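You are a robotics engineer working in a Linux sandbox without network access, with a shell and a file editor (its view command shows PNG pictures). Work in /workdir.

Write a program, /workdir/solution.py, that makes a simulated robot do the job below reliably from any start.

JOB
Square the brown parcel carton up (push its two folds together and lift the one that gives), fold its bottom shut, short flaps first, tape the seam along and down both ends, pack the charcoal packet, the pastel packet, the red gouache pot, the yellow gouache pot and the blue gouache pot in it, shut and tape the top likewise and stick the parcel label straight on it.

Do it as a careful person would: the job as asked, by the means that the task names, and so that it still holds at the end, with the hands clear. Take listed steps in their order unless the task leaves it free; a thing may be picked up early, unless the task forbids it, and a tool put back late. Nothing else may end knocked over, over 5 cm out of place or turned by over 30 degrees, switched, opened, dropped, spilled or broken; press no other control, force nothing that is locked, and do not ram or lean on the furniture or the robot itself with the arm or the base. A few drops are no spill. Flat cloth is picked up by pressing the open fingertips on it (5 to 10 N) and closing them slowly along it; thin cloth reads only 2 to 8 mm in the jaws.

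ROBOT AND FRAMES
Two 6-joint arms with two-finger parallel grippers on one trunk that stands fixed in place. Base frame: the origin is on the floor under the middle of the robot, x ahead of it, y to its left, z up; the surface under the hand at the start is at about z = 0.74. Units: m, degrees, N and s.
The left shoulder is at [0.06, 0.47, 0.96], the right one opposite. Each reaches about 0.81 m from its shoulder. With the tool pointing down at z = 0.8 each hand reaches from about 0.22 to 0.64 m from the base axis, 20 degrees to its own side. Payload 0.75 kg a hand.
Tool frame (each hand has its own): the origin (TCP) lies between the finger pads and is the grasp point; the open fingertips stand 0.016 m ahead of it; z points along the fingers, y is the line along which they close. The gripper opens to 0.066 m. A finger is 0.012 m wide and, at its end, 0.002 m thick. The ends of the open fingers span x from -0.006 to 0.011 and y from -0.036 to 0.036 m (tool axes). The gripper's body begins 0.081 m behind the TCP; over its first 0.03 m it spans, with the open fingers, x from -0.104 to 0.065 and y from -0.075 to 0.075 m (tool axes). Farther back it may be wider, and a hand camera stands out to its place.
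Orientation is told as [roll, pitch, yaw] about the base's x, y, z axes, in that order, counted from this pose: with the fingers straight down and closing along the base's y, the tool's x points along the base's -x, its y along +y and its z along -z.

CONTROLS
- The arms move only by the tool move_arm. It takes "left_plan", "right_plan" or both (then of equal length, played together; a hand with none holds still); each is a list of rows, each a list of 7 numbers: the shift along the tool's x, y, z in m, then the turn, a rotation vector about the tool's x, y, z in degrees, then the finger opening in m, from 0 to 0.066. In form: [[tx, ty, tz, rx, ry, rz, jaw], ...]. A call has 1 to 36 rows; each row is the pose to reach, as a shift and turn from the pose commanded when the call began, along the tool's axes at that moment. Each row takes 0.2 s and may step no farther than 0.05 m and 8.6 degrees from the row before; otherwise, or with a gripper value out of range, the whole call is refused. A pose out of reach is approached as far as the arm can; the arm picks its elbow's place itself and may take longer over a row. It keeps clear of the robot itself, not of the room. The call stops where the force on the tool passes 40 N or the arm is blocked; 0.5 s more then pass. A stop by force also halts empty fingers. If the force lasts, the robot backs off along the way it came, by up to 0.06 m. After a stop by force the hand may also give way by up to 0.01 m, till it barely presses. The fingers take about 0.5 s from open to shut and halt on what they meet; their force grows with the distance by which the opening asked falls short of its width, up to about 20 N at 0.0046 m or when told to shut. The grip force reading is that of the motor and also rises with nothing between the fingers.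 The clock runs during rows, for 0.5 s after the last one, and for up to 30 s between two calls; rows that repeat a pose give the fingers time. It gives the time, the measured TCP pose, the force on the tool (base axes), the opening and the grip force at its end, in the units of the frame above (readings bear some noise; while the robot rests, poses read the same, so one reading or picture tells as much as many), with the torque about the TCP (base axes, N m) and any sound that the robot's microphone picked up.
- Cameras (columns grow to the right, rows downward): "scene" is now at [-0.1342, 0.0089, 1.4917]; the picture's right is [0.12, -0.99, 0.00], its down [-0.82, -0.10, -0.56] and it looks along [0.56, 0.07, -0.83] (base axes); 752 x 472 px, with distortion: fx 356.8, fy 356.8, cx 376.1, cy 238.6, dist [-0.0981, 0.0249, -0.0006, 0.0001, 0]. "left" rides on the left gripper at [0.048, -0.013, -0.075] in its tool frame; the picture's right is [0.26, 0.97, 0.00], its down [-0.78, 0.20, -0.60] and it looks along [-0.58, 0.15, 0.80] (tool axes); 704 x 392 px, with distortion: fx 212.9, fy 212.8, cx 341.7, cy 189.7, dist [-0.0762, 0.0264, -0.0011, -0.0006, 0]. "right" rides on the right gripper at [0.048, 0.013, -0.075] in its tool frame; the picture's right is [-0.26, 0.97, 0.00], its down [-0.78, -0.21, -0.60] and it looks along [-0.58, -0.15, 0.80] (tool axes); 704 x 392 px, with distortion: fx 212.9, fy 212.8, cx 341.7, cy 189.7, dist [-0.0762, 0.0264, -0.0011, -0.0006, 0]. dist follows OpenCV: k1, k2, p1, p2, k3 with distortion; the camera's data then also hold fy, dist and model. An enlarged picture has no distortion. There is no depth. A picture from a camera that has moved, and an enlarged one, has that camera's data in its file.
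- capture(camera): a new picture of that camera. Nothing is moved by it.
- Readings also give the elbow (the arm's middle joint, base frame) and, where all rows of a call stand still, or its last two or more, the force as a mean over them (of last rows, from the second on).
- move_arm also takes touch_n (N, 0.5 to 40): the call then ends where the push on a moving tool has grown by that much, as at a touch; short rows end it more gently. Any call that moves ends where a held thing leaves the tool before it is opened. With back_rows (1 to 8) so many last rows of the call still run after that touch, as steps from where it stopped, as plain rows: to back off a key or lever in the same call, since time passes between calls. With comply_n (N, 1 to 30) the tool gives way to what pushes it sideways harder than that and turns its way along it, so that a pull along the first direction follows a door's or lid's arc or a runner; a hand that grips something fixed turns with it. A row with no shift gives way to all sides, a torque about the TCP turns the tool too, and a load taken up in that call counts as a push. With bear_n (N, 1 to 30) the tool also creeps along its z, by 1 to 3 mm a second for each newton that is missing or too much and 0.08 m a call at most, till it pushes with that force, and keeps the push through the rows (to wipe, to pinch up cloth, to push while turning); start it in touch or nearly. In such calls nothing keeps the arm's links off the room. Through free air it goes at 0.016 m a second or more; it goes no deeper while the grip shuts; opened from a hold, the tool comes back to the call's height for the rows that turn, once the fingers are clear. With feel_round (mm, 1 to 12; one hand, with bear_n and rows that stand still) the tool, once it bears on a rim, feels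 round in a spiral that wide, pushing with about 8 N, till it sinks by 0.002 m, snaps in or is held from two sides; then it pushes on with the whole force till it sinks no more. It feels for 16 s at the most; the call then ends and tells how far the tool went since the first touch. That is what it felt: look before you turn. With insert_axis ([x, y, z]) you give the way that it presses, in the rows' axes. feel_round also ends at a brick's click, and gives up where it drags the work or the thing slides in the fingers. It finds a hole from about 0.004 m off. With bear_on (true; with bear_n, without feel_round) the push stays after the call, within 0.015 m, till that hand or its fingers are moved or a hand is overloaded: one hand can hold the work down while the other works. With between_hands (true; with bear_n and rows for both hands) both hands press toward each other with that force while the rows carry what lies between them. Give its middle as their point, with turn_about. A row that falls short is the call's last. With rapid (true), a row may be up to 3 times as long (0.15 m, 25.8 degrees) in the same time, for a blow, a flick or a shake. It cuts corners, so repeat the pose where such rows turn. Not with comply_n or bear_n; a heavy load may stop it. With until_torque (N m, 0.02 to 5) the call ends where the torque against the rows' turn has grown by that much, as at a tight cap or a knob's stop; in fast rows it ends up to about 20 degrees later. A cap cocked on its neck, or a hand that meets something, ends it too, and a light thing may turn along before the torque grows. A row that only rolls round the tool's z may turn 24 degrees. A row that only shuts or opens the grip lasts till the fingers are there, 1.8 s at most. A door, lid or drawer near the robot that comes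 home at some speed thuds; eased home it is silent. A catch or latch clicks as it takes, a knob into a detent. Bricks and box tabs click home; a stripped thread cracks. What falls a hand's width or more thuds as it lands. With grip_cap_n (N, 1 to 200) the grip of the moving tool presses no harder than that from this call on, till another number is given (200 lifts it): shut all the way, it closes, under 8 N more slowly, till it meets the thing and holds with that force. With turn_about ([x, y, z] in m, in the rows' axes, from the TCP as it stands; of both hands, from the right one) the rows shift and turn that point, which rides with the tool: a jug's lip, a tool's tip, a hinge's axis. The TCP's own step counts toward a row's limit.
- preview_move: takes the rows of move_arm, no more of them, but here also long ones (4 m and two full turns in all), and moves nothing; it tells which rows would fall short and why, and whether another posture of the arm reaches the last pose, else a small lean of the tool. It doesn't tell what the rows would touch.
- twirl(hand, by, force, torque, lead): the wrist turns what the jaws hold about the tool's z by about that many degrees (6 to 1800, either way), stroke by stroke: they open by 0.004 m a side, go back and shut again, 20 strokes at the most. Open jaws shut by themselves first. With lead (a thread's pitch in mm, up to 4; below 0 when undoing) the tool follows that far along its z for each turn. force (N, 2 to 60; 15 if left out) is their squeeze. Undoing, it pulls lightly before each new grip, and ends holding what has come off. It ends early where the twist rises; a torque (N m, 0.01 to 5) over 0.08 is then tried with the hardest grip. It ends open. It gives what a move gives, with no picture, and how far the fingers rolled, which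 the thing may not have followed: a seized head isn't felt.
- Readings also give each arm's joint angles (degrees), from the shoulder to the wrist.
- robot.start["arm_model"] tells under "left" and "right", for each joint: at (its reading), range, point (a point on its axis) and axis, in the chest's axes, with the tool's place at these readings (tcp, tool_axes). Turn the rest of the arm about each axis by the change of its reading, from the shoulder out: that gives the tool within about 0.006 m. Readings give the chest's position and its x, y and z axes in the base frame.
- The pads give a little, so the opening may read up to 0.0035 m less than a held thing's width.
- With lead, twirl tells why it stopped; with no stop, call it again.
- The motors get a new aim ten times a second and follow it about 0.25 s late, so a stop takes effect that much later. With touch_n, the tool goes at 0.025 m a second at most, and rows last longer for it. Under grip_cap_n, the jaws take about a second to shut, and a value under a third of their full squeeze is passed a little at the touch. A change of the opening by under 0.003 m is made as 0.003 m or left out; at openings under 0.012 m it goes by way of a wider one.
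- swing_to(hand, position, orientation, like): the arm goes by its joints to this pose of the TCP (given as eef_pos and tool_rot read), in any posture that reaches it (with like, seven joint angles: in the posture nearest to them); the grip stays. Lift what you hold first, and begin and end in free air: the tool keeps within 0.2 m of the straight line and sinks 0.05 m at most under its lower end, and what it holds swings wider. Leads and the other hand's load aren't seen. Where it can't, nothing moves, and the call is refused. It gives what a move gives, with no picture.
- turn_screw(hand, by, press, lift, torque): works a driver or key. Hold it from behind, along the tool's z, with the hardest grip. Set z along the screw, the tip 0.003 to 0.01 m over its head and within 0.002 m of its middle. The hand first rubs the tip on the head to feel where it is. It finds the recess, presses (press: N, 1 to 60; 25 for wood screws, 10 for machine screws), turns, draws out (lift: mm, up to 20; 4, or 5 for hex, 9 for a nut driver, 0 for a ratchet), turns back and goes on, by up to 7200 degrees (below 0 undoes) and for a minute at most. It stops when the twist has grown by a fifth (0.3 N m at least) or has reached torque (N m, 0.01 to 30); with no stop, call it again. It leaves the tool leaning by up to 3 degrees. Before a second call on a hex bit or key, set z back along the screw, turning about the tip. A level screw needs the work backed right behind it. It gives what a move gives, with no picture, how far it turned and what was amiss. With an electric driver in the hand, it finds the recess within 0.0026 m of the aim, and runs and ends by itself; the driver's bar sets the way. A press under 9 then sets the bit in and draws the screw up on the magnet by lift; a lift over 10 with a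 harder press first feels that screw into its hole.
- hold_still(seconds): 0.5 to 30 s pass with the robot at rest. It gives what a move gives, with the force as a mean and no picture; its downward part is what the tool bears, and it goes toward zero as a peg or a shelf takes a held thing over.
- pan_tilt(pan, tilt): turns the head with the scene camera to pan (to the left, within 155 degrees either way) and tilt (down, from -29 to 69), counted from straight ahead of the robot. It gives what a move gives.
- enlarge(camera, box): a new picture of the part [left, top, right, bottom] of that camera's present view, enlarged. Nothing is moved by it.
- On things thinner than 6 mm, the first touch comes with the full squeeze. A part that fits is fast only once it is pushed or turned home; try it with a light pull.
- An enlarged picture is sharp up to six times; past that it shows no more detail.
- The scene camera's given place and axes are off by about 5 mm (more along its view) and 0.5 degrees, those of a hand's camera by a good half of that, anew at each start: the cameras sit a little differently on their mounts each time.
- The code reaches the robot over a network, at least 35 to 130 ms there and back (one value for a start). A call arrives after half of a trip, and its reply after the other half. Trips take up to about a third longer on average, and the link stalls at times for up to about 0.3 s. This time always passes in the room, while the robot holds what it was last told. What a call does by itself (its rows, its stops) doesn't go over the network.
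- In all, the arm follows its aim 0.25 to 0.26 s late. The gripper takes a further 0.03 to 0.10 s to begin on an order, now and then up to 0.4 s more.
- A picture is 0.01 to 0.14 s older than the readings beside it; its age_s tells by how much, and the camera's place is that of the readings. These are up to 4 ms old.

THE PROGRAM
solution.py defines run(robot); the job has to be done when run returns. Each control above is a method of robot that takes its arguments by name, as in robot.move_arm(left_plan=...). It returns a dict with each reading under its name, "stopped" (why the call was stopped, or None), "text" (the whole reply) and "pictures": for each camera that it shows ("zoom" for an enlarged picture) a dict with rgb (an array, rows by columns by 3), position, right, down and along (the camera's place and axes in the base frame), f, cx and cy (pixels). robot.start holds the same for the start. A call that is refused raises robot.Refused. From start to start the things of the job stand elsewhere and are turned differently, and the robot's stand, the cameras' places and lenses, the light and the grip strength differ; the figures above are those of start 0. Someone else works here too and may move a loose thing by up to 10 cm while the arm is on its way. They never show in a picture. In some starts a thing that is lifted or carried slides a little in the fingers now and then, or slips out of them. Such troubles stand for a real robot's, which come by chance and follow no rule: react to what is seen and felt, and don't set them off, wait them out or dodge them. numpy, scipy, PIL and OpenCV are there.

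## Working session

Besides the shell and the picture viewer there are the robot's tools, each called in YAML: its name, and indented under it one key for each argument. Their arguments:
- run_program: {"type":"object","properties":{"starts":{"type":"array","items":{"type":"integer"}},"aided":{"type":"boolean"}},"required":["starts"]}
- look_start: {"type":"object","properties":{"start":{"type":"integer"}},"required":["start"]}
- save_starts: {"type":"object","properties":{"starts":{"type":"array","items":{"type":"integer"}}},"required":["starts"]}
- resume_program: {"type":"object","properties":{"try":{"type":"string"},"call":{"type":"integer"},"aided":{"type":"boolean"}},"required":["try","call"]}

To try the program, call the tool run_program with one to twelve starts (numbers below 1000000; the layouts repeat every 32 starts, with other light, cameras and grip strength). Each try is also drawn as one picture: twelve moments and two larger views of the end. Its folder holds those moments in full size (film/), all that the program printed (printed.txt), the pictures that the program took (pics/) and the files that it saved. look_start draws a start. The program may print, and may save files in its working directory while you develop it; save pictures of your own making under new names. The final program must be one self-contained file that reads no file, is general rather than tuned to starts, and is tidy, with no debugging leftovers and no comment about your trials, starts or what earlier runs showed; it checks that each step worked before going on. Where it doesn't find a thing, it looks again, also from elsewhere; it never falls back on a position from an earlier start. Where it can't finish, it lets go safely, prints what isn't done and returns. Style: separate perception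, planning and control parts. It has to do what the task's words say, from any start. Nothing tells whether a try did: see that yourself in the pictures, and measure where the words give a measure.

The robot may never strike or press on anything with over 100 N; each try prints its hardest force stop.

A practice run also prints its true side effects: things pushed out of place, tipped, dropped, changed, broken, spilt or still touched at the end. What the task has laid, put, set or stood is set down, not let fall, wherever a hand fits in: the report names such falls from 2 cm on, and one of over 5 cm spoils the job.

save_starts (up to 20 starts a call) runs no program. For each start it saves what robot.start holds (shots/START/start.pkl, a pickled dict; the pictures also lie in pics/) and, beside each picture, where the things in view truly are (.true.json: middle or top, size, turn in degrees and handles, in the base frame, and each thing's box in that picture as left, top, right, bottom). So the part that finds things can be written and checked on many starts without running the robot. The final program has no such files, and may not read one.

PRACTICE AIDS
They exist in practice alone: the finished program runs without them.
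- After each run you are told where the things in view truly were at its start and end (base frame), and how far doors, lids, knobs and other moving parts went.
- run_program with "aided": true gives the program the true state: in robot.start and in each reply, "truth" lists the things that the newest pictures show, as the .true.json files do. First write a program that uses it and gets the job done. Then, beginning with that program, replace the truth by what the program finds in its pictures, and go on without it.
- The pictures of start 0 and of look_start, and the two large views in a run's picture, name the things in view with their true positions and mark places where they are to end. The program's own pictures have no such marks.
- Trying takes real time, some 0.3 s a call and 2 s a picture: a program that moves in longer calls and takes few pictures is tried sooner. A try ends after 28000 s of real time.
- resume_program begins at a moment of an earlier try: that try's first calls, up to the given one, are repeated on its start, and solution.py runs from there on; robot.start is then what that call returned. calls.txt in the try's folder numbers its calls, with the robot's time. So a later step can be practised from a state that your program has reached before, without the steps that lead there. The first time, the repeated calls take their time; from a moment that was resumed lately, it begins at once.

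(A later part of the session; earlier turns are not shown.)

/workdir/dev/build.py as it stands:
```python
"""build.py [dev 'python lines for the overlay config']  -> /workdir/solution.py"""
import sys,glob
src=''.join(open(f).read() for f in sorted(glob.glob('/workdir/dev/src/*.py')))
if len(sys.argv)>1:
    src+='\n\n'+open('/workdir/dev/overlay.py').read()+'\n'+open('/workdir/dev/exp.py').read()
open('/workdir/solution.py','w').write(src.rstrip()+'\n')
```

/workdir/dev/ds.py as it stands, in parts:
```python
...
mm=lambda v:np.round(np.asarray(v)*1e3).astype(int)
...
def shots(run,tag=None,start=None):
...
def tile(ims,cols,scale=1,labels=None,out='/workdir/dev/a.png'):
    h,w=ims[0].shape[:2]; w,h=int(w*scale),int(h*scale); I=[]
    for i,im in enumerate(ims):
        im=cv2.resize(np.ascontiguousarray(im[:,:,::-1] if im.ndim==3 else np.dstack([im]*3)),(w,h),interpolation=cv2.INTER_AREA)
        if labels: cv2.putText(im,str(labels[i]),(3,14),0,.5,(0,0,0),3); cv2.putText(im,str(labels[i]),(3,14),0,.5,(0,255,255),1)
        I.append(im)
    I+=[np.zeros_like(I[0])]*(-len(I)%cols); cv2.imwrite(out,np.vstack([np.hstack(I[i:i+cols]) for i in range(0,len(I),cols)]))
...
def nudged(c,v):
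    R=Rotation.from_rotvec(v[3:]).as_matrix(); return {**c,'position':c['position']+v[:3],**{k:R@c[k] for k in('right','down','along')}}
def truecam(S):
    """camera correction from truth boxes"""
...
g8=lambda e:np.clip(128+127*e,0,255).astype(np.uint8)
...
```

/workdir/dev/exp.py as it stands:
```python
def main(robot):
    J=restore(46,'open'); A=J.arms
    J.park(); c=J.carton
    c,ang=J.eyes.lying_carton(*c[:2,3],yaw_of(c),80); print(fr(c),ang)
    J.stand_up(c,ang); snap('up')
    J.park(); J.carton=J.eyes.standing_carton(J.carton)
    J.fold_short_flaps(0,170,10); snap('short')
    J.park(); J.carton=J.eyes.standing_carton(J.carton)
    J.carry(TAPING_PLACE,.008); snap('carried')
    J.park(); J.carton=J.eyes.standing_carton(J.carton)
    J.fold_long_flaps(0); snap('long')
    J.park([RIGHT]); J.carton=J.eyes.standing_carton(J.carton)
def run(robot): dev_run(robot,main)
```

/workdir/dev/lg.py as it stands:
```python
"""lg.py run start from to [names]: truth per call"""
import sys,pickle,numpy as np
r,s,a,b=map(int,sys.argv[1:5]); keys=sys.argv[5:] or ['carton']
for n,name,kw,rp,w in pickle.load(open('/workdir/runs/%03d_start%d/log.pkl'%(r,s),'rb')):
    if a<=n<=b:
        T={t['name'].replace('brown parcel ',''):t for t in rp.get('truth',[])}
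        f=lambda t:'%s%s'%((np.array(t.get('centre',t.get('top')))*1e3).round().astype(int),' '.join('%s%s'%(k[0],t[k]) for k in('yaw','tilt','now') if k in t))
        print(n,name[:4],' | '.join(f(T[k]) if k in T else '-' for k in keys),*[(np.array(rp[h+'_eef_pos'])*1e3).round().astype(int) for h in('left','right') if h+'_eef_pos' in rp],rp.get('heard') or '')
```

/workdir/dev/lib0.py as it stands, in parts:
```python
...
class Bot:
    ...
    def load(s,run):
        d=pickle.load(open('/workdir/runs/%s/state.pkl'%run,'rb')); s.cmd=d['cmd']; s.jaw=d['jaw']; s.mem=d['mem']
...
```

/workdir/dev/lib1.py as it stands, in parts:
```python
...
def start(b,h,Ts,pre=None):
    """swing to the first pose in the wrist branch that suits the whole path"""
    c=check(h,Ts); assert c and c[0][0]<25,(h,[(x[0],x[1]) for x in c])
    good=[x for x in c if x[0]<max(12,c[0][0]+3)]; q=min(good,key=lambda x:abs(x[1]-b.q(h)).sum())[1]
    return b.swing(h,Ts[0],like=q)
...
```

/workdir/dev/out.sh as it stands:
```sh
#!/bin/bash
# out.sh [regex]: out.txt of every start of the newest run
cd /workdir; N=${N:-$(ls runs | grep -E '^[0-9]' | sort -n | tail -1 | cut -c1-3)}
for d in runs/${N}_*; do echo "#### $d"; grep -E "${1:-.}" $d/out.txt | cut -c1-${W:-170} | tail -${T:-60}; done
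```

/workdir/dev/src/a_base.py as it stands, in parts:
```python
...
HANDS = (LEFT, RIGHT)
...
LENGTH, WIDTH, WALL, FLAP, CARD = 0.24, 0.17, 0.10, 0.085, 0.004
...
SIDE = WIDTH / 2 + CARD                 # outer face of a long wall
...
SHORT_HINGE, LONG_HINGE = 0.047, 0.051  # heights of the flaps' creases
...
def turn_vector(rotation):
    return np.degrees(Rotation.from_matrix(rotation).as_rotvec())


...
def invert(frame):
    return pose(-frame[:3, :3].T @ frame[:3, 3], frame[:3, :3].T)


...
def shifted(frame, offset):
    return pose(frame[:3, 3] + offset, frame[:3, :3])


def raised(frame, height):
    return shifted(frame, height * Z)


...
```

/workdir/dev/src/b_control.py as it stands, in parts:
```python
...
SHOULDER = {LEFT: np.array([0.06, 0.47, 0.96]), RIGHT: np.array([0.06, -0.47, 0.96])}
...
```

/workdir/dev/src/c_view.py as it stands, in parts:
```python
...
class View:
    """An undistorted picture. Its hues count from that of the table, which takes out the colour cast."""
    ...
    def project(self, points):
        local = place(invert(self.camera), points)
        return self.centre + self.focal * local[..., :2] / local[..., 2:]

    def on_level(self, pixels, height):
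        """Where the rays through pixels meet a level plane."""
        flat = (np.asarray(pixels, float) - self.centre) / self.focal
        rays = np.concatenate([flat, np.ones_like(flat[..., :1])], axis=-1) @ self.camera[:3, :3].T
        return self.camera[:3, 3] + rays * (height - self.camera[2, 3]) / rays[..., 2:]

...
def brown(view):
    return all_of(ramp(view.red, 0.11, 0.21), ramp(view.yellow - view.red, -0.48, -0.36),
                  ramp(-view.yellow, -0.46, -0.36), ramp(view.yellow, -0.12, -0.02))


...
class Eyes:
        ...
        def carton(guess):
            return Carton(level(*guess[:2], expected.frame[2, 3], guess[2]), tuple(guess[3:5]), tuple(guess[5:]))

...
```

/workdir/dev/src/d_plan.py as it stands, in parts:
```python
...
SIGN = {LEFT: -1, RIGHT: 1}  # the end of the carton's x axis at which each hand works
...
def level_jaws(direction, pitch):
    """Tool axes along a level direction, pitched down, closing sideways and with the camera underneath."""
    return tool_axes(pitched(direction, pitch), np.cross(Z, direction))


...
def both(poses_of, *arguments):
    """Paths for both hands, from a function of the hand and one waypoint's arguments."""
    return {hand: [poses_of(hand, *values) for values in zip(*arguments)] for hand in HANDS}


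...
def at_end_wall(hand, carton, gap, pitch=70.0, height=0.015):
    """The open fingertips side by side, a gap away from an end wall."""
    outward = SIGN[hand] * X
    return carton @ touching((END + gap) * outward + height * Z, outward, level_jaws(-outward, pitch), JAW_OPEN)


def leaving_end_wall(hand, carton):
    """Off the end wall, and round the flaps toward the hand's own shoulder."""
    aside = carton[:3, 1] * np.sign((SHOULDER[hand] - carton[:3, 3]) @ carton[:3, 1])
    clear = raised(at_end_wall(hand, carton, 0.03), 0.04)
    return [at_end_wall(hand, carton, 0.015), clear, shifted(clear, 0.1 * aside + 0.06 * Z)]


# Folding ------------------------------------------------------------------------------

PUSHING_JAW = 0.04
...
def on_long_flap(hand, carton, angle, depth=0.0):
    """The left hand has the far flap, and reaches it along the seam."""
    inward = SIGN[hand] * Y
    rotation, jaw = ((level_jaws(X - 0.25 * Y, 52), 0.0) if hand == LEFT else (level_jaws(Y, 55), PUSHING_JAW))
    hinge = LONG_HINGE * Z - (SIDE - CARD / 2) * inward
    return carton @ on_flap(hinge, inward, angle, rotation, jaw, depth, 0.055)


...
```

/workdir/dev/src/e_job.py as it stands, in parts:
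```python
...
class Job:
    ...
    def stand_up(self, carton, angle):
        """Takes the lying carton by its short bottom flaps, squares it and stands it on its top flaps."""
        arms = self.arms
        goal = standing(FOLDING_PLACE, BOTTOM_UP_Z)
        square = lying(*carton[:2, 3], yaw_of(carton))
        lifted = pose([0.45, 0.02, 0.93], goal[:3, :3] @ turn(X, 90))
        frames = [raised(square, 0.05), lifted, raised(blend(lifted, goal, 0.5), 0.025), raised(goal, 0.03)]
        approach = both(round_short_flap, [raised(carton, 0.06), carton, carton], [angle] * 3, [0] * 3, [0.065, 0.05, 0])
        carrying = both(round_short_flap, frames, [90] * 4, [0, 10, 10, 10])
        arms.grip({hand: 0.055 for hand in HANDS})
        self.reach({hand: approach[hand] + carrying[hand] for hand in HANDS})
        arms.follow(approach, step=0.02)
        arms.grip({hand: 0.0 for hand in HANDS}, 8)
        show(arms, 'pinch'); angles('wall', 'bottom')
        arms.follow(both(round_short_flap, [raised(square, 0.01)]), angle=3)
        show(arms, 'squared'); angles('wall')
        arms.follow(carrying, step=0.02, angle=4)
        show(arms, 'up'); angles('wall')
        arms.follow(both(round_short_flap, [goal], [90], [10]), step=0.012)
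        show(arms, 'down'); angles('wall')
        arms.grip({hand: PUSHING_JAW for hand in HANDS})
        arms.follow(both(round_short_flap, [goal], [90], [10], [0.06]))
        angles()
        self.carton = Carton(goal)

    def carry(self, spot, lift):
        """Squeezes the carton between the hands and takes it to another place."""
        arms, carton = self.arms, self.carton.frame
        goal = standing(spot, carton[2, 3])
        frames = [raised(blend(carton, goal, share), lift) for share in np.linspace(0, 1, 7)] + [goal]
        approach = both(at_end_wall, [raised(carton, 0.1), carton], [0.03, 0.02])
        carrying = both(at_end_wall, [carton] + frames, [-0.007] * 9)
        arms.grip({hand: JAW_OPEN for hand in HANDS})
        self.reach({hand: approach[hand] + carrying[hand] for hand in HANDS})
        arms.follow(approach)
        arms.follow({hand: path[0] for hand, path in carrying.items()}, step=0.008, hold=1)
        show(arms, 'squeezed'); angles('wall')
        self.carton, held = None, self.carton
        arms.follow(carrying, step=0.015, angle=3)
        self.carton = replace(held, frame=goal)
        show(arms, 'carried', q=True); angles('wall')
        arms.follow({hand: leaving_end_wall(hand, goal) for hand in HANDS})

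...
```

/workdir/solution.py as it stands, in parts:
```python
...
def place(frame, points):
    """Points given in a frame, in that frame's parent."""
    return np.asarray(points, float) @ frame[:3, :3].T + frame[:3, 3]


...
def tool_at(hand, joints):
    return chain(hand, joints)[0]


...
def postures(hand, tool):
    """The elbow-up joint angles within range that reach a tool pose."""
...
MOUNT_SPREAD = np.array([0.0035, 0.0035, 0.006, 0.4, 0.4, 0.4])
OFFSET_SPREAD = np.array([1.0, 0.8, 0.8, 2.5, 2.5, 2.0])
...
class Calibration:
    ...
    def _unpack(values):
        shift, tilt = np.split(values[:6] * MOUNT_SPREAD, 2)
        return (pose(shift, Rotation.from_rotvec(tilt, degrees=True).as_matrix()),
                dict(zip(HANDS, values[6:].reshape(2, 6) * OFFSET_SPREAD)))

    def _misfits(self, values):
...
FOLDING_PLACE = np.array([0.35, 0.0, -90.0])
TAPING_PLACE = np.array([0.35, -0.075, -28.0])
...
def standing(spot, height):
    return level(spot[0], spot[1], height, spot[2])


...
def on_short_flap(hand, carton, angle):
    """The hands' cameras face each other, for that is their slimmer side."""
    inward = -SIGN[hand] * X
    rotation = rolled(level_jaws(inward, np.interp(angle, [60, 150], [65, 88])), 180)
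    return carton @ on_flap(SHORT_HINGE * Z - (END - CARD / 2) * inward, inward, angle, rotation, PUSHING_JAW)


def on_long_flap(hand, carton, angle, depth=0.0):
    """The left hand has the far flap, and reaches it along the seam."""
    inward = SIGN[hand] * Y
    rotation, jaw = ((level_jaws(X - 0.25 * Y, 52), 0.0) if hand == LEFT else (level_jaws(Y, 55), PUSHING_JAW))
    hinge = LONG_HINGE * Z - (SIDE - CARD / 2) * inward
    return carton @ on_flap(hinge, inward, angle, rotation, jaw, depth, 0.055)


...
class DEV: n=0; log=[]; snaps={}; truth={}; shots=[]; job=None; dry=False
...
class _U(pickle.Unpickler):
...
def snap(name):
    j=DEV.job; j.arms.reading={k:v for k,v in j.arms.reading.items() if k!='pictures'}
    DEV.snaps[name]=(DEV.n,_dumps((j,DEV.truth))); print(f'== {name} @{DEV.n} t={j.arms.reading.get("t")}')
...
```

```bash
cd /workdir && python3 - <<'E'
p='dev/src/d_plan.py'; s=open(p).read()
i=s.index('def leaving_end_wall'); j=s.index('# Folding ---')
s=s[:i]+'''def down_to_end_wall(hand, carton):
    return [at_end_wall(hand, carton, 0.01, 95, 0.15), at_end_wall(hand, carton, 0.018, 85, 0.07),
            at_end_wall(hand, carton, 0.015)]


'''+s[j:]
s=s.replace("level_jaws(X - 0.25 * Y, 52), 0.0)","level_jaws(X - 0.6 * Y, 50), 0.0)").replace("(level_jaws(Y, 55), PUSHING_JAW)","(level_jaws(Y, 50), PUSHING_JAW)")
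s=s.replace("hinge = LONG_HINGE * Z - (SIDE - CARD / 2) * inward\n","hinge = LONG_HINGE * Z - (SIDE - CARD / 2) * inward + SIGN[hand] * np.interp(angle, [50, 90], [0, 0.02]) * X\n")
open(p,'w').write(s)
p='dev/src/e_job.py'; s=open(p).read()
s=s.replace("approach = both(at_end_wall, [raised(carton, 0.1), carton], [0.03, 0.02])","approach = {hand: down_to_end_wall(hand, carton) for hand in HANDS}")
s=s.replace("{hand: leaving_end_wall(hand, goal) for hand in HANDS}","{hand: down_to_end_wall(hand, goal)[::-1] for hand in HANDS}")
s=s.replace("[goal], [90], [10], [0.06]))","[goal], [90], [10], [0.055]))")
open(p,'w').write(s)
E
python3 dev/build.py dev && python3 dev/dry.py
```

```text
   ! left q3min 49 in stand_up:1292 arms.follow(both(round_short_flap, [goal], [90], [10], [0.05
   ! right q3min 49 in stand_up:1292 arms.follow(both(round_short_flap, [goal], [90], [10], [0.05
== up @109 t=202.0
   ! left q3min 49 in main:1427 J.park(); J.carton=J.eyes.standing_carton(J.carton)
   ! right q3min 49 in main:1427 J.park(); J.carton=J.eyes.standing_carton(J.carton)
== short @118 t=202.0
   ! left q3min 34 in carry:1312 arms.follow({hand: down_to_end_wall(hand, goal)[::-1] for ha
   ! right q3min 37 in carry:1312 arms.follow({hand: down_to_end_wall(hand, goal)[::-1] for ha
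== carried @130 t=202.0
   ! left q3min 34 in main:1431 J.park(); J.carton=J.eyes.standing_carton(J.carton)
   ! right q3min 37 in main:1431 J.park(); J.carton=J.eyes.standing_carton(J.carton)
   ! hands 16 mm apart in fold_long_flaps:1337 arms.follow(paths, step=0.015)
   ! hands 17 mm apart in fold_long_flaps:1338 arms.follow(both(on_long_flap, [carton], [90], [0.006]))
   ! hands 17 mm apart in fold_long_flaps:1341 arms.follow({LEFT: [astride_seam(carton, 0.002, 0.03), astri
== long @142 t=202.0
 t 142
```

```bash
cd /workdir && python3 - <<'E'
p='dev/src/d_plan.py'; s=open(p).read()
i=s.index('def down_to_end_wall'); j=s.index('# Folding ---')
s=s[:i]+'''def down_to_end_wall(hand, carton):
    """From the side of the hand's shoulder, past the upright flaps."""
    above = at_end_wall(hand, carton, 0.025, 85, 0.085)
    nearer = carton[:3, 1] * np.sign((SHOULDER[hand] - carton[:3, 3]) @ carton[:3, 1])
    return [shifted(above, 0.06 * nearer + 0.04 * Z), above, at_end_wall(hand, carton, 0.015)]


'''+s[j:]
open(p,'w').write(s)
E
python3 dev/build.py dev && python3 dev/dry.py
```

```text
   ! left q3min 49 in stand_up:1294 arms.follow(both(round_short_flap, [goal], [90], [10], [0.05
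   ! right q3min 49 in stand_up:1294 arms.follow(both(round_short_flap, [goal], [90], [10], [0.05
== up @109 t=202.0
   ! left q3min 49 in main:1429 J.park(); J.carton=J.eyes.standing_carton(J.carton)
   ! right q3min 49 in main:1429 J.park(); J.carton=J.eyes.standing_carton(J.carton)
== short @118 t=202.0
   ! right q3min 43 in carry:1314 arms.follow({hand: down_to_end_wall(hand, goal)[::-1] for ha
== carried @128 t=202.0
   ! left glides 15 mm from carton in main:1433 J.park(); J.carton=J.eyes.standing_carton(J.carton)
   ! hands 16 mm apart in fold_long_flaps:1339 arms.follow(paths, step=0.015)
   ! hands 17 mm apart in fold_long_flaps:1340 arms.follow(both(on_long_flap, [carton], [90], [0.006]))
   ! hands 17 mm apart in fold_long_flaps:1343 arms.follow({LEFT: [astride_seam(carton, 0.002, 0.03), astri
== long @140 t=202.0
 t 138
```

resume_program:
  try: "046_start5"
  call: 87
  aided: true

```text
start 5: the program ran to its end; ended at 355 s after 48 calls; force stops 0; side effects: wj carton front bottom is still touched; wj carton back bottom is still touched; picture: runs/047_start5/film.png
truly, at the start (base frame, m): charcoal packet middle [0.528, 0.525, 0.76], turned -59.0 degrees; brown parcel carton inside top [0.344, 0.167, 0.828], turned -107.0 degrees; pastel packet middle [0.456, 0.481, 0.759], turned -59.0 degrees; red gouache pot middle [0.338, 0.357, 0.774], turned -59.0 degrees; yellow gouache pot middle [0.291, 0.434, 0.774], turned -59.0 degrees; blue gouache pot middle [0.379, 0.434, 0.774], turned -59.0 degrees; parcel label middle [0.418, -0.401, 0.815], turned -92.0 degrees; brown parcel carton back bottom flap middle [0.248, 0.018, 0.752], turned to 0.0 degrees (shut 90.0, open 0.0); brown parcel carton back wall middle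 [0.338, -0.009, 0.752], turned to 178.0 degrees (shut 90.0, open 0.0); brown parcel carton back top flap middle [0.428, -0.036, 0.752], turned to 0.0 degrees (shut 90.0, open 0.0); brown parcel carton front bottom flap middle [0.297, 0.181, 0.742], turned to 0.0 degrees (shut 90.0, open 0.0); brown parcel carton left bottom flap middle [0.311, 0.213, 0.749], turned to 0.0 degrees (shut 90.0, open 0.0); brown parcel carton left wall middle [0.397, 0.187, 0.749], turned to 2.0 degrees (shut 90.0, open 0.0); brown parcel carton front top flap middle [0.477, 0.127, 0.742], turned to 0.0 degrees (shut 90.0, open 0.0); brown parcel carton left top flap middle [0.483, 0.161, 0.749], turned to 0.0 degrees (shut 90.0, open 0.0); parcel goods board middle [0.421, 0.46, 0.744], turned -59.0 degrees
truly, at the end (base frame, m): brown parcel carton middle [0.314, -0.137, 0.876], turned -34.0 degrees; charcoal packet middle [0.528, 0.525, 0.76], turned -59.0 degrees; brown parcel carton inside top [0.364, -0.066, 0.921], turned -34.0 degrees; pastel packet middle [0.456, 0.481, 0.759], turned -59.0 degrees; red gouache pot middle [0.338, 0.357, 0.774], turned -59.0 degrees; yellow gouache pot middle [0.291, 0.434, 0.774], turned -59.0 degrees; blue gouache pot middle [0.379, 0.434, 0.774], turned -59.0 degrees; parcel label middle [0.418, -0.401, 0.815], turned -92.0 degrees; brown parcel carton left bottom flap middle [0.297, -0.018, 0.919], turned to 95.3 degrees (shut 90.0, open 0.0); brown parcel carton front bottom flap middle [0.339, -0.102, 0.927], turned to 90.4 degrees (shut 90.0, open 0.0); brown parcel carton left wall middle [0.26, 0.005, 0.876], turned to 92.1 degrees (shut 90.0, open 0.0); brown parcel carton back bottom flap middle [0.383, -0.026, 0.934], turned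 to 80.9 degrees (shut 90.0, open 0.0); brown parcel carton right bottom flap middle [0.425, -0.11, 0.919], turned to 95.0 degrees (shut 90.0, open 0.0); brown parcel carton back wall middle [0.407, 0.009, 0.876], turned to 87.9 degrees (shut 90.0, open 0.0); brown parcel carton left top flap middle [0.26, 0.005, 0.787], turned to 0.0 degrees (shut 90.0, open 0.0); brown parcel carton front top flap middle [0.314, -0.138, 0.783], turned to -0.9 degrees (shut 90.0, open 0.0)
truly, parts that move: brown parcel carton back bottom flap turns from 90 (shut) to 0 (open) degrees: 0 at the start, 0 to 82.6 on the way, 80.9 at the end; brown parcel carton back wall turns from 90 (shut) to 0 (open) degrees: 178 at the start, 45 to 178 on the way, 87.9 at the end; brown parcel carton back top flap turns from 90 (shut) to 0 (open) degrees: 0 at the start, 0 to 1.4 on the way, 1.2 at the end; brown parcel carton front bottom flap turns from 90 (shut) to 0 (open) degrees: 0 at the start, 0 to 90.4 on the way, 90.4 at the end; brown parcel carton left bottom flap turns from 90 (shut) to 0 (open) degrees: 0 at the start, -9 to 157.2 on the way, 95.3 at the end; brown parcel carton left wall turns from 90 (shut) to 0 (open) degrees: 2 at the start, 2 to 135 on the way, 92.1 at the end; brown parcel carton front top flap turns from 90 (shut) to 0 (open) degrees: 0 at the start, -0.9 to 1.5 on the way, -0.9 at the end; brown parcel carton left top flap turns from 90 (shut) to 0 (open) degrees: 0 at the start, 0 to 0 on the way, 0 at the end
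```

```bash
cd /workdir && dev/out.sh
```

```text
#### runs/047_start5
restored 046_start5 open 0.1
[478  88 824] y-91 71.03465786228406
[97] pinch l p[372 199 862] e[ 1  0 -1] w3 | r p[367 -43 860] e[ 1  1 -2] w3
   T bb=0 bw=108 fb=0 lb=0 lw=71 rb=2 rw=71
[98] squared l p[372 212 878] e[ 1  0 -1] w3 | r p[367 -32 878] e[ 0 -1 -1] w3
   T bw=90 lw=89 rw=89
[99] up l p[ 388  131 1015] e[-2 -2  0] w3 | r p[ 389 -132 1015] e[-1  1  1] w3
   T bw=90 lw=89 rw=89
[100] down l p[390 132 987] e[0 0 2] w3 | r p[ 390 -131  987] e[0 2 3] w4
   T bw=90 lw=90 rw=90
   T bb=0 bw=89 fb=0 lb=-1 lt=0 lw=90 rb=0 rw=90
== up @102 t=253.2
   seen [354   1] [-90.  -0.   1.   1.   3.] 1.0 0.95 | true [346   3 876] y-90
[109] short l p[351 101 895] e[-3 -9  4] w40 q[ 51  25  87   2  65 140] | r p[351 -99 897] e[-2  9  6] w40 q[ 51  25  86   2  65 140]
   T bb=0 bw=89 lb=157 lw=90 rb=157 rw=90
   T bb=0 bw=89 fb=0 lb=95 lw=90 rb=95 rw=90
== short @111 t=286.8
   seen [350   1] [-90.  91.  92.  -2.   4.] 1.0 0.97 | true [341   2 876] y-90
[119] squeezed l p[352 133 907] e[2 7 0] w66 | r p[ 351 -130  905] e[ 2 -7 -2] w66
   T bw=89 lw=90 rw=90
[120] carried l p[233 -17 907] e[-7  0  0] w66 q[ 76  27  84 -17  57  55] | r p[ 466 -139  909] e[ 6 -6  2] w66 q[  33   45   52   17   93 -119]
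   T bw=91 lw=89 rw=88
== carried @121 t=321.8
   seen [353 -81] [-26.  94.  95.  -3.   3.] 0.98 0.84 | true in [342 -81 921] y-27.0
[129] long l p[354 -36 954] e[ 9  0 13] w0 q[61 23 88 -6 27  8] | r p[ 353 -121  947] e[-1  4  6] w39 q[ 45   3 119  34  22 -47]
   T bb=82 bw=87 fb=90 lb=95 lw=92 rb=95 rw=92
[133] astride l p[289 -56 947] e[-4 -5  8] w60 | r p[ 353 -126 1019] e[-1 -1 -2] w39
   T bb=80 fb=90 lb=95 rb=95
== long @133 t=351.8
   seen [370 -61] [-36.  94.  95.  90.  90.] 0.3 0.79 | true in [364 -66 921] y-34.0
```

```bash
cd /workdir && cat > dev/t1.py <<'E'
from ds import *
S=shots(47)[1:]; ims=[]
for s in S:
    v=View(s['pic'],s['mount'],s['hue']); ims+=[s['pic']['rgb'],np.dstack([g8(brown(v))]*3)]
tile(ims,4,.5)
E
cd dev && python3 t1.py; python3 lg.py 47 5 125 134 'carton inside' 'carton back bottom flap' 'carton front bottom flap'
```

```text
125 move [342 -81 921]y-27.0 | - | [ 303 -158  970]n0.3 [ 314  478 1063] [ 305 -456 1061] 
126 move [342 -81 921]y-27.0 | [384  -5 970]n0.0 | [ 303 -158  970]n0.3 [ 399   36 1056] [ 305 -456 1061] 
127 move [342 -81 921]y-27.0 | [384  -5 970]n0.0 | [ 303 -158  970]n0.3 [ 400   35 1057] [ 298 -190 1057] 
128 move [358 -77 921]y-26.0 | [372 -33 937]n77.0 | [ 339 -116  933]n82.3 [363 -23 954] [ 347 -118  951] 
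129 move [358 -78 921]y-26.0 | [371 -35 933]n82.6 | [ 339 -117  927]n90.1 [361 -25 949] [ 347 -119  945] 
130 move [358 -78 921]y-26.0 | [371 -35 934]n81.2 | [ 339 -117  927]n90.4 [303 -36 945] [ 348 -119  944] 
131 move [363 -67 921]y-34.0 | [383 -26 937]n76.5 | [ 338 -103  927]n90.3 [298 -42 947] [ 348 -119  944] 
132 move [363 -67 921]y-34.0 | [382 -27 935]n79.5 | [ 338 -103  927]n90.4 [297 -42 943] [ 348 -119  944] 
133 move [363 -67 921]y-34.0 | [383 -26 934]n80.5 | [ 338 -102  927]n90.0 [298 -42 941] [ 349 -124 1017] 
134 move [364 -66 921]y-34.0 | [383 -26 934]n80.9 | [ 339 -102  927]n90.4 [298 -42 941] [ 463 -423 1146] 
```

View /workdir/dev/a.png

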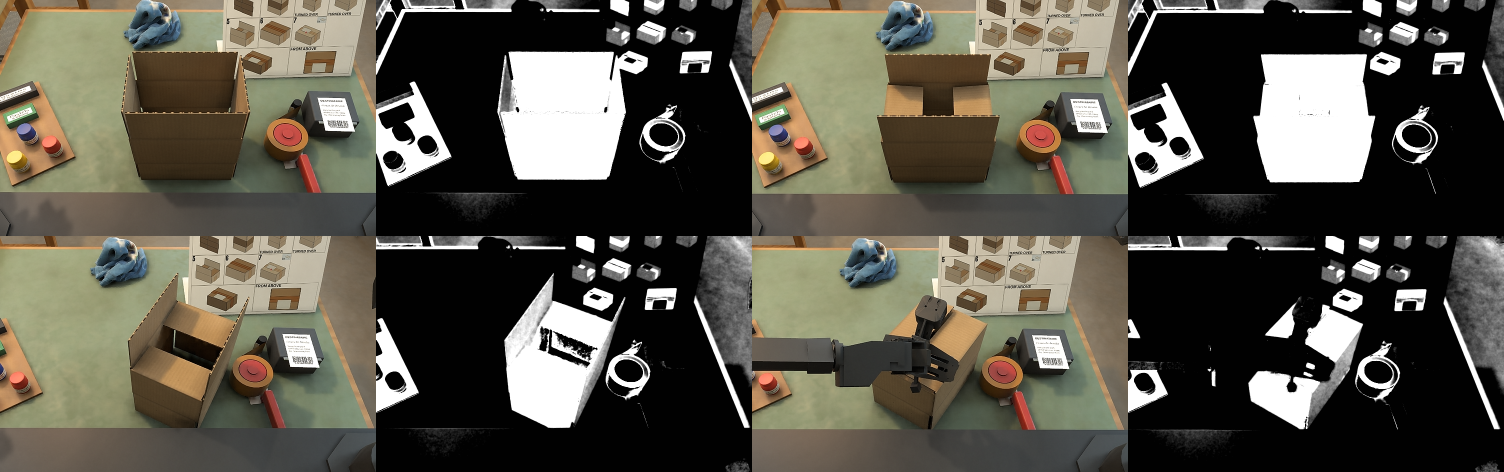

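```bash
cd /workdir && N=046 dev/out.sh '^(gun|flat|carton|cal)'; cat > dev/t1.py <<'E'
from ds import *
for st in(1,5,6):
    S=shots(46,None,st); v,res,n=truecam(S); s=S[-1]; V=View(s['pic'],s['mount']); c=nudged(s['pic'],v); W=View(c)
    print(st,'true mount',mm((invert(V.told)@W.camera)[:3,3]),turn_vector((invert(V.told)@W.camera)[:3,:3]).round(2),'est',mm(s['mount'][:3,3]),turn_vector(s['mount'][:3,:3]).round(2),len(n),np.abs(res).mean().round(2))
    P=np.array([[.26,0,.74],[.45,0,.74],[.35,0,.93],[.4,.4,.75],[.4,-.4,.81]]); print(mm([V.on_level(W.project(p),p[2])-p for p in P])[:,:2].tolist())
E
cd dev; python3 t1.py
```

```text
#### runs/046_start1
cal 32 0 [3 1 0] [-0.1 -0.1 -0.4] [ 0.9  0.3 -0.1 -2.6  0.4 -0.4] [ 1.5  0.5 -0.5 -3.4 -0.1 -0.2]
gun [ 377 -221  740] y5 [ 335 -285  740] y6 red tape gun [ 334 -283  769] y6.0 t0
flat [482  24] -89.5 goal [485  20] -90.0
carton [482 108 742] y-90.0 t0
cal 32 2 [3 1 0] [-0.  -0.1 -0.4] [ 0.9  0.2 -0.1 -2.6  0.4 -0.4] [ 1.6  0.3 -0.4 -3.4 -0.1 -0.2]
#### runs/046_start5
cal 32 0 [ 0 -4 -6] [-0.   0.3  0.2] [ 1.5 -0.1  0.3 -3.  -2.8 -0.6] [-0.9 -0.  -0.1  1.5 -0.1 -1. ]
gun [ 424 -254  740] y-1 [ 335 -285  740] y6 red tape gun [ 330 -282  769] y7.0 t0
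flat [480  22] -91.2 goal [485  20] -90.0
carton [387 154 742] y-107.0 t0
cal 32 2 [ 0 -4 -6] [-0.   0.3  0.2] [ 1.6 -0.1  0.3 -3.  -2.8 -0.6] [-0.9 -0.  -0.1  1.5 -0.1 -1. ]
#### runs/046_start6
cal 32 0 [3 7 3] [-0.1 -0.3 -0.4] [-0.7 -0.1  0.1 -0.3  3.  -1.3] [ 1.4  0.1 -0.  -1.2 -1.5  2.1]
gun [ 363 -281  740] y-0 [ 335 -290  740] y6 red tape gun [ 335 -292  769] y4.0 t0
flat [462  20] -86.9 goal [475  20] -90.0
flat [472  21] -89.4 goal [475  20] -90.0
carton [477 100 742] y-91.0 t0
cal 32 2 [3 7 3] [-0.1 -0.4 -0.4] [-0.8  0.1  0.  -0.3  3.  -1.3] [ 1.5  0.   0.1 -1.2 -1.5  2.2]
1 true mount [0 0 0] [0. 0. 0.] est [3 1 0] [-0.01 -0.06 -0.36] 0 nan
[[-1, -2], [-1, -1], [-1, -1], [-4, -2], [2, -2]]
5 true mount [0 0 0] [ 0.  0. -0.] est [ 0 -4 -6] [-0.04  0.32  0.18] 0 nan
[[3, -4], [4, -5], [5, -4], [5, -2], [3, -9]]
6 true mount [0 0 0] [-0. -0.  0.] est [3 7 3] [-0.13 -0.37 -0.36] 0 nan
[[-10, 2], [-12, 3], [-12, 2], [-15, -1], [-9, 8]]/workdir/dev/t1.py:4: RuntimeWarning: Mean of empty slice.
  print(st,'true mount',mm((invert(V.told)@W.camera)[:3,3]),turn_vector((invert(V.told)@W.camera)[:3,:3]).round(2),'est',mm(s['mount'][:3,3]),turn_vector(s['mount'][:3,:3]).round(2),len(n),np.abs(res).mean().round(2))
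numpy/_core/_methods.py:144: RuntimeWarning: invalid value encountered in scalar divide
  ret = ret.dtype.type(ret / rcount)
```

```bash
cd /workdir && cat > dev/t1.py <<'E'
from ds import *
for st in(1,5,6):
    S=shots(42,None,st); v,res,n=truecam(S); s=shots(46,None,st)[-1]; V=View(s['pic'],s['mount']); c=nudged(s['pic'],v); W=View(c)
    print(st,S[1]['pic']['position'].round(4),s['pic']['position'].round(4),'true mount',mm((invert(V.told)@W.camera)[:3,3]),turn_vector((invert(V.told)@W.camera)[:3,:3]).round(2),'est',mm(s['mount'][:3,3]),turn_vector(s['mount'][:3,:3]).round(2),len(n),np.abs(res).mean().round(2))
    P=np.array([[.26,0,.74],[.45,0,.74],[.35,0,.93],[.4,.4,.75],[.4,-.4,.81]]); print(mm([V.on_level(W.project(p),p[2])-p for p in P])[:,:2].tolist())
E
cd dev; python3 t1.py; python3 - <<'E'
import pickle
r=pickle.load(open('/workdir/shots/5/start.pkl','rb'))
for j in r['arm_model']['left']['joints'] if isinstance(r['arm_model']['left'],dict) and 'joints' in r['arm_model']['left'] else r['arm_model']['left'].items(): print(j)
print(r['chest position'],r['chest axes'])
for s in (1,6,0,3,9): r=pickle.load(open('/workdir/shots/%d/start.pkl'%s,'rb')); print(r['chest position'],r['chest axes'])
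E
```

```text
1 [-0.134 -0.     1.492] [-0.134  0.     1.491] true mount [0 0 0] [0. 0. 0.] est [3 1 0] [-0.01 -0.06 -0.36] 0 nan
[[-1, -2], [-1, -1], [-1, -1], [-4, -2], [2, -2]]
5 [-0.134  0.     1.491] [-0.134  0.     1.491] true mount [0 0 0] [ 0.  0. -0.] est [ 0 -4 -6] [-0.04  0.32  0.18] 0 nan
[[3, -4], [4, -5], [5, -4], [5, -2], [3, -9]]
6 [-0.134 -0.     1.491] [-0.134 -0.     1.491] true mount [0 0 0] [-0. -0.  0.] est [3 7 3] [-0.13 -0.37 -0.36] 0 nan
[[-10, 2], [-12, 3], [-12, 2], [-15, -1], [-9, 8]]
('at', [5.1, -20.64, 0.0, 106.85, -0.11, 94.27, 5.03])
('range', [[-175.0, 175.0], [-104.0, 70.0], [0.0, 0.0], [2.0, 178.0], [-175.0, 175.0], [-105.0, 126.0], [-175.0, 175.0]])
('point', [[0.06, 0.47, -0.048], [0.06, 0.47, 0.0], [0.06, 0.47, 0.0], [0.0102, 0.4744, 0.3017], [0.2089, 0.4567, 0.3149], [0.3083, 0.4478, 0.3215], [0.3075, 0.4481, 0.2168]])
('axis', [[0.0, 0.0, -1.0], [0.0889, 0.996, 0.0], [0.0, 0.0, 0.0], [0.0889, 0.996, 0.0], [-0.9939, 0.0887, -0.0661], [0.0888, 0.996, 0.0019], [0.0083, -0.0027, 1.0]])
('slides', [False, False, False, False, False, False, False])
('tcp', [0.3067, 0.4484, 0.1218])
('tool_axes', [[-1.0, 0.0004, 0.0075], [0.0004, 1.0, 0.0027], [-0.0075, 0.0027, -1.0]])
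[0.0001, 0.0, 0.9601] [[1.0, -0.0004, 0.0], [0.0004, 1.0, 0.0], [0.0, 0.0, 1.0]]
[0.0001, -0.0001, 0.96] [[1.0, -0.0004, 0.0], [0.0004, 1.0, 0.0], [0.0, 0.0, 1.0]]
[-0.0, -0.0, 0.96] [[1.0, -0.0004, 0.0], [0.0004, 1.0, 0.0], [0.0, 0.0, 1.0]]
[0.0002, 0.0001, 0.9598] [[1.0, -0.0004, 0.0], [0.0004, 1.0, 0.0], [0.0, 0.0, 1.0]]
[0.0002, -0.0, 0.9599] [[1.0, 0.0, 0.0], [0.0, 1.0, 0.0], [0.0, 0.0, 1.0]]
[0.0001, -0.0, 0.96] [[1.0, -0.0004, 0.0], [0.0004, 1.0, 0.0], [0.0, 0.0, 1.0]]/workdir/dev/t1.py:4: RuntimeWarning: Mean of empty slice.
  print(st,S[1]['pic']['position'].round(4),s['pic']['position'].round(4),'true mount',mm((invert(V.told)@W.camera)[:3,3]),turn_vector((invert(V.told)@W.camera)[:3,:3]).round(2),'est',mm(s['mount'][:3,3]),turn_vector(s['mount'][:3,:3]).round(2),len(n),np.abs(res).mean().round(2))
numpy/_core/_methods.py:144: RuntimeWarning: invalid value encountered in scalar divide
  ret = ret.dtype.type(ret / rcount)
```

```bash
cd /workdir && ls shots/5 shots/5/pics; cat > dev/t1.py <<'E'
from ds import *
import json
for st in(1,5,6):
    r=pickle.load(open('/workdir/shots/%d/start.pkl'%st,'rb')); T=json.load(open(glob.glob('/workdir/shots/%d/pics/*scene.true.json'%st)[0])); T=T if isinstance(T,list) else list(T.values())[0]
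    if st==1: print([t for t in T if 'pastel' in t['name']][0])
    for t in T:
        for k in list(t):
            if 'box' in k: t['box']=t[k]
    pic=r['pictures']['scene']; v,res,n=truecam([dict(pic=pic,now={t['name']:t for t in T})]); M=invert(View(pic).told)@View(nudged(pic,v)).camera
    s=shots(46,None,st)[-1]; V=View(s['pic'],s['mount']); W=View(s['pic'],M)
    print(st,'true mount',mm(M[:3,3]),turn_vector(M[:3,:3]).round(2),'est',mm(s['mount'][:3,3]),turn_vector(s['mount'][:3,:3]).round(2),len(n),np.abs(res).mean().round(2))
    P=np.array([[.26,0,.74],[.45,0,.74],[.35,0,.93],[.4,.4,.75],[.4,-.4,.81]]); print(mm([V.on_level(W.project(p),p[2])-p for p in P])[:,:2].tolist())
E
cd dev; python3 t1.py
```

```text
shots/5:
pics
start.pkl

shots/5/pics:
000_left.json
000_left.png
000_left.true.json
000_right.json
000_right.png
000_right.true.json
000_scene.json
000_scene.png
000_scene.true.jsonTraceback (most recent call last):
  File "/workdir/dev/t1.py", line 5, in <module>
    if st==1: print([t for t in T if 'pastel' in t['name']][0])
                                ^
TypeError: 'float' object is not iterable
```

```bash
cd /workdir && python3 -c "
import json; T=json.load(open('shots/5/pics/000_scene.true.json')); print({k:(v if not isinstance(v,list) else v[0]) for k,v in T.items()})"; sed -i 's/list(T.values())\[0\]/[v for v in T.values() if isinstance(v,list)][0]/' dev/t1.py; cd dev; python3 t1.py
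```

```text
{'time_s': 0.0, 'things': {'name': 'charcoal packet', 'centre': [0.528, 0.525, 0.76], 'size': [0.14, 0.045, 0.024], 'yaw': -59.0, 'tilt': 0, 'foot_top_z': [0.748, 0.772], 'box': [133, 213, 197, 252]}}
{'name': 'pastel packet', 'centre': [0.404, 0.384, 0.759], 'size': [0.085, 0.045, 0.022], 'yaw': 102.0, 'tilt': 0, 'foot_top_z': [0.748, 0.77], 'box': [188, 273, 226, 300]}
1 true mount [-1  1  1] [ 0.01  0.21 -0.13] est [3 1 0] [-0.01 -0.06 -0.36] 3 3.11
[[-1, -1], [0, 1], [0, 0], [-2, 1], [2, 0]]
5 true mount [ 3  1 -1] [-0.02 -0.16  0.05] est [ 0 -4 -6] [-0.04  0.32  0.18] 4 2.11
[[5, -4], [6, -5], [7, -3], [7, -2], [5, -9]]
6 true mount [1 2 4] [-0.22  0.11  0.33] est [3 7 3] [-0.13 -0.37 -0.36] 3 3.06
[[-5, 4], [-5, 6], [-6, 5], [-11, 5], [1, 7]]
```

```bash
cd /workdir && cat > dev/t1.py <<'E'
import sys; sys.argv=['x']; sys.path.insert(0,'/workdir')
import solution as S, pickle, io, numpy as np
from solution import *
S.DEV.robot=None
for st,obs in((5,[([.354,.001,.85],[.346,.003]),([.350,.001,.85],[.341,.002]),([.480,.022,.745],[.472,.026]),([.335,-.285,.78],[.330,-.282])]),):
    sn=pickle.load(open('/workdir/runs/046_start%d/snap.pkl'%st,'rb')); J,_=S._U(io.BytesIO(sn['open'][1])).load(); C=J.eyes.calibration
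    cam=View(J.eyes.lens).told; m0,o0=C.mount,C.offset
    r0=least_squares(C._misfits,np.zeros(18),loss='soft_l1'); print('free rms',np.sqrt((r0.fun[:-18]**2).mean())*.8,'cost',r0.cost)
    def extra(v):
        m,_=C._unpack(v); out=[]
        for f,t in obs:
            ray=place(invert(cam@m0),f); p=place(invert(cam@m),[*t,f[2]]); out+=list((p[:2]-ray[:2]/ray[2]*p[2])/.0005)
        return np.r_[out,C._misfits(v)]
    r=least_squares(extra,np.zeros(18),loss='soft_l1'); m,o=C._unpack(r.x); print('tied rms',np.sqrt((r.fun[8:-18]**2).mean())*.8,'cost',r.cost,r.fun[:8].round(1),mm(m[:3,3]),turn_vector(m[:3,:3]).round(2),o)
    for h in HANDS:
        for T in(on_short_flap(h,standing(FOLDING_PLACE,.876),90),on_long_flap(h,standing(TAPING_PLACE,.876),90)):
            q=postures(h,T)[0]; print(h,mm(tool_at(h,q-o0[h]+o[h])[:3,3]-T[:3,3]))
    Cov=np.linalg.inv(r0.jac.T@r0.jac); print(np.sqrt(np.diag(Cov))*np.r_[MOUNT_SPREAD*[1e3,1e3,1e3,1,1,1],OFFSET_SPREAD,OFFSET_SPREAD])
    print(np.round(r0.fun[:-18]*.8,1).tolist())
E
cd dev; python3 t1.py
```

```text
free rms 0.5926663398562225 cost 16.69001910543986
tied rms 0.8032434272552194 cost 34.988023822308435 [-0.1  1.7  1.9  3.3 -2.8  0.2 -0.2 -0.4] [ 1 -1 -6] [-0.22  0.13 -0.09] {'left': array([ 1.853, -0.612,  1.532, -2.926, -3.017, -0.132]), 'right': array([-0.229, -0.228,  0.378,  1.55 , -0.254, -0.702])}
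left [-5  2 -2]
left [-5  3 -3]
right [-5  2 -1]
right [-5  2 -1]
[1.435 1.67  1.382 0.114 0.112 0.137 0.128 0.159 0.298 0.15  0.176 0.621 0.141 0.145 0.264 0.154 0.158 0.63 ]
[0.0, -0.6, 0.4, 0.2, 0.1, -0.7, 0.2, -0.0, 1.4, -0.1, -0.1, -0.1, -0.1, 0.4, -0.8, 0.2, 0.0, 1.1, -0.2, -0.2, -0.4, 0.4, 1.0, -0.6, -0.8, -0.3, 1.3, 0.2, -0.5, 0.1, -0.3, -0.0, -0.2, 2.2, 0.4, -0.3, -0.5, 0.1, -0.2, -0.5, 0.7, -0.0, 0.7, 0.1, 0.2, -0.5, -0.5, -0.0, -0.2, -0.1, -0.3, 0.4, -2.5, -0.2, 0.4, 0.3, -0.1, -0.1, 0.4, -0.1, 0.3, -0.3, -0.1, 0.6, -0.0, -0.0, -0.0, 0.0, 0.0, 0.0]
```

```bash
cd /workdir && cut -c1-220 runs/027_start3/out.txt | head -24; python3 - <<'E'
import pickle
for n,name,kw,r,w in pickle.load(open('runs/047_start5/log.pkl','rb')):
    if 126<=n<=133: print(n,r['left_wrist_force'],r['left_wrist_torque'],r['right_wrist_force'],r['left_tool_rot'])
E
ls runs/047_start5/film
```

```text
   T: bbf=0 carton [0.292, -0.098, 0.876] y-46 t90 fbf=1 lbf=95 rbf=95
[75] s50 l p=[0.388 0.03  0.986] e=[16 11  5] r=[ 0 -1  1] F=[9 6 7] w=0.0 g=5 q=[ 52  16  92   5  34 -10] 
[75] s50 r p=[ 0.326 -0.089  0.98 ] e=[-4 -1  1] r=[-1  0  1] F=[-11 -13   1] w=41.3 g=0 q=[ 58   3 109 -14  35  22] 
   T: bbf=31 carton [0.306, -0.106, 0.876] y-38 t90 fbf=44 lbf=95 rbf=95
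[76] s90 l p=[0.371 0.012 0.959] e=[12  6 11] r=[-1 -2  1] F=[ 6  0 10] w=0.0 g=4 q=[55 18 94  3 29 -7] 
[76] s90 r p=[ 0.337 -0.076  0.955] e=[-3  2  7] r=[1 0 0] F=[-3  0 11] w=41.3 g=1 q=[ 58   7 109 -15  29  25] 
   T: bbf=79 carton [0.307, -0.106, 0.876] y-38 t90 fbf=81 lbf=95 rbf=95
[77] deep l p=[0.369 0.01  0.954] e=[10  4 12] r=[-1 -2  0] F=[ 6  0 10] w=0.0 g=4 q=[56 18 95  4 28 -7] 
[77] deep r p=[ 0.338 -0.076  0.95 ] e=[-2  2  8] r=[1 0 0] F=[-3  1 12] w=40.9 g=0 q=[ 58   8 109 -16  28  25] 
   T: bbf=85 carton [0.307, -0.106, 0.876] y-38 t90 fbf=87 lbf=95 rbf=95
   T: bbf=87 carton [0.307, -0.107, 0.876] y-37 t90 fbf=89 lbf=95 rbf=95
[81] astride l p=[0.309 0.011 0.948] e=[ 3 -1  8] r=[ 0 -1  0] F=[ 3 -1  9] w=60.2 g=1 q=[ 66  15 101 -27  30  40] 
[81] astride r p=[ 0.339 -0.076  0.948] e=[-1  2  6] r=[ 1 -1  0] F=[-2  0  9] w=40.9 g=0 q=[ 58   8 110 -16  28  25] 
   T: bbf=88 carton [0.308, -0.105, 0.876] y-37 t90 fbf=90 lbf=95 rbf=95
   T: bbf=89 carton [0.307, -0.107, 0.876] y-37 t90 fbf=90 lbf=95 rbf=95
Traceback (most recent call last):
  File "/workdir/dev/lib1.py", line 79, in run_safe
    try: f(b)
         ~^^^
  File "solution.py", line 20, in main
    start(b,'right',[shift(T,.17*Z),T]); b.go(right=shift(T,.05*Z),jaw=dict(right=.05)); b.go(right=T,step=.015); b.zoom('scene',[230,60,510,320])
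    ~~~~~^^^^^^^^^^^^^^^^^^^^^^^^^^^^^^
  File "/workdir/dev/lib1.py", line 116, in start
    c=check(h,Ts); assert c and c[0][0]<25,(h,[(x[0],x[1]) for x in c])
126 [-7.8, 9.9, -4.3] [0.23, 0.19, -0.01] [3.9, -0.1, -0.7] [-4.7, -37.6, -52.3]
127 [-4.9, 6.4, -1.4] [0.17, 0.16, 0.01] [0.7, 0.6, 4.6] [-4.6, -37.9, -52.5]
128 [6.2, -2.1, 10.1] [0.21, 0.08, 0.03] [-4.4, -0.1, 8.7] [-3.2, -38.7, -51.5]
129 [5.2, -3.4, 9.2] [0.19, 0.05, 0.01] [-4.0, 1.7, 6.8] [-3.3, -38.9, -51.7]
130 [-2.0, 11.7, 1.5] [-0.04, -0.17, -0.06] [-1.4, 2.9, 9.3] [-0.7, -35.3, -21.4]
131 [0.1, -3.2, 5.6] [0.29, 0.03, 0.13] [-1.3, 3.8, 7.4] [-1.3, -35.5, -21.8]
132 [0.0, -8.1, 8.1] [0.33, -0.01, 0.12] [-0.1, 3.6, 8.3] [-1.3, -35.8, -22.1]
133 [-2.5, -3.7, 8.4] [0.09, -0.05, 0.05] [-0.9, 0.3, -6.4] [-1.3, -36.0, -22.2]
00_0s.png
01_23s.png
02_50s.png
03_65s.png
04_93s.png
05_112s.png
06_134s.png
07_158s.png
08_222s.png
09_248s.png
10_303s.png
11_355s.png
```

```bash
cd /workdir
ls runs/041_start3/pics runs/037_start3/pics | head -30; cd dev; python3 - <<'E'
from ds import *
ims=[s['pic']['rgb'] for s in shots(42,'gun',[0,5])]
for f in sorted(glob.glob('/workdir/runs/041_start3/pics/*zoom*.png'))[-3:]+sorted(glob.glob('/workdir/runs/037_start3/pics/*zoom*.png'))[-1:]: ims.append(cv2.imread(f)[:,:,::-1])
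print([i.shape for i in ims]); tile(ims,3,.7)
E
```

```text
runs/037_start3/pics:
130_zoom.json
130_zoom.png
135_zoom.json
135_zoom.png
136_left.json
136_left.png

runs/041_start3/pics:
151_zoom.json
151_zoom.png
167_zoom.json
167_zoom.png
172_zoom.json
172_zoom.png
178_scene.json
178_scene.png
198_zoom.json
198_zoom.png
[(472, 752, 3), (472, 752, 3), (472, 752, 3), (472, 752, 3), (472, 752, 3), (472, 752, 3)]
```

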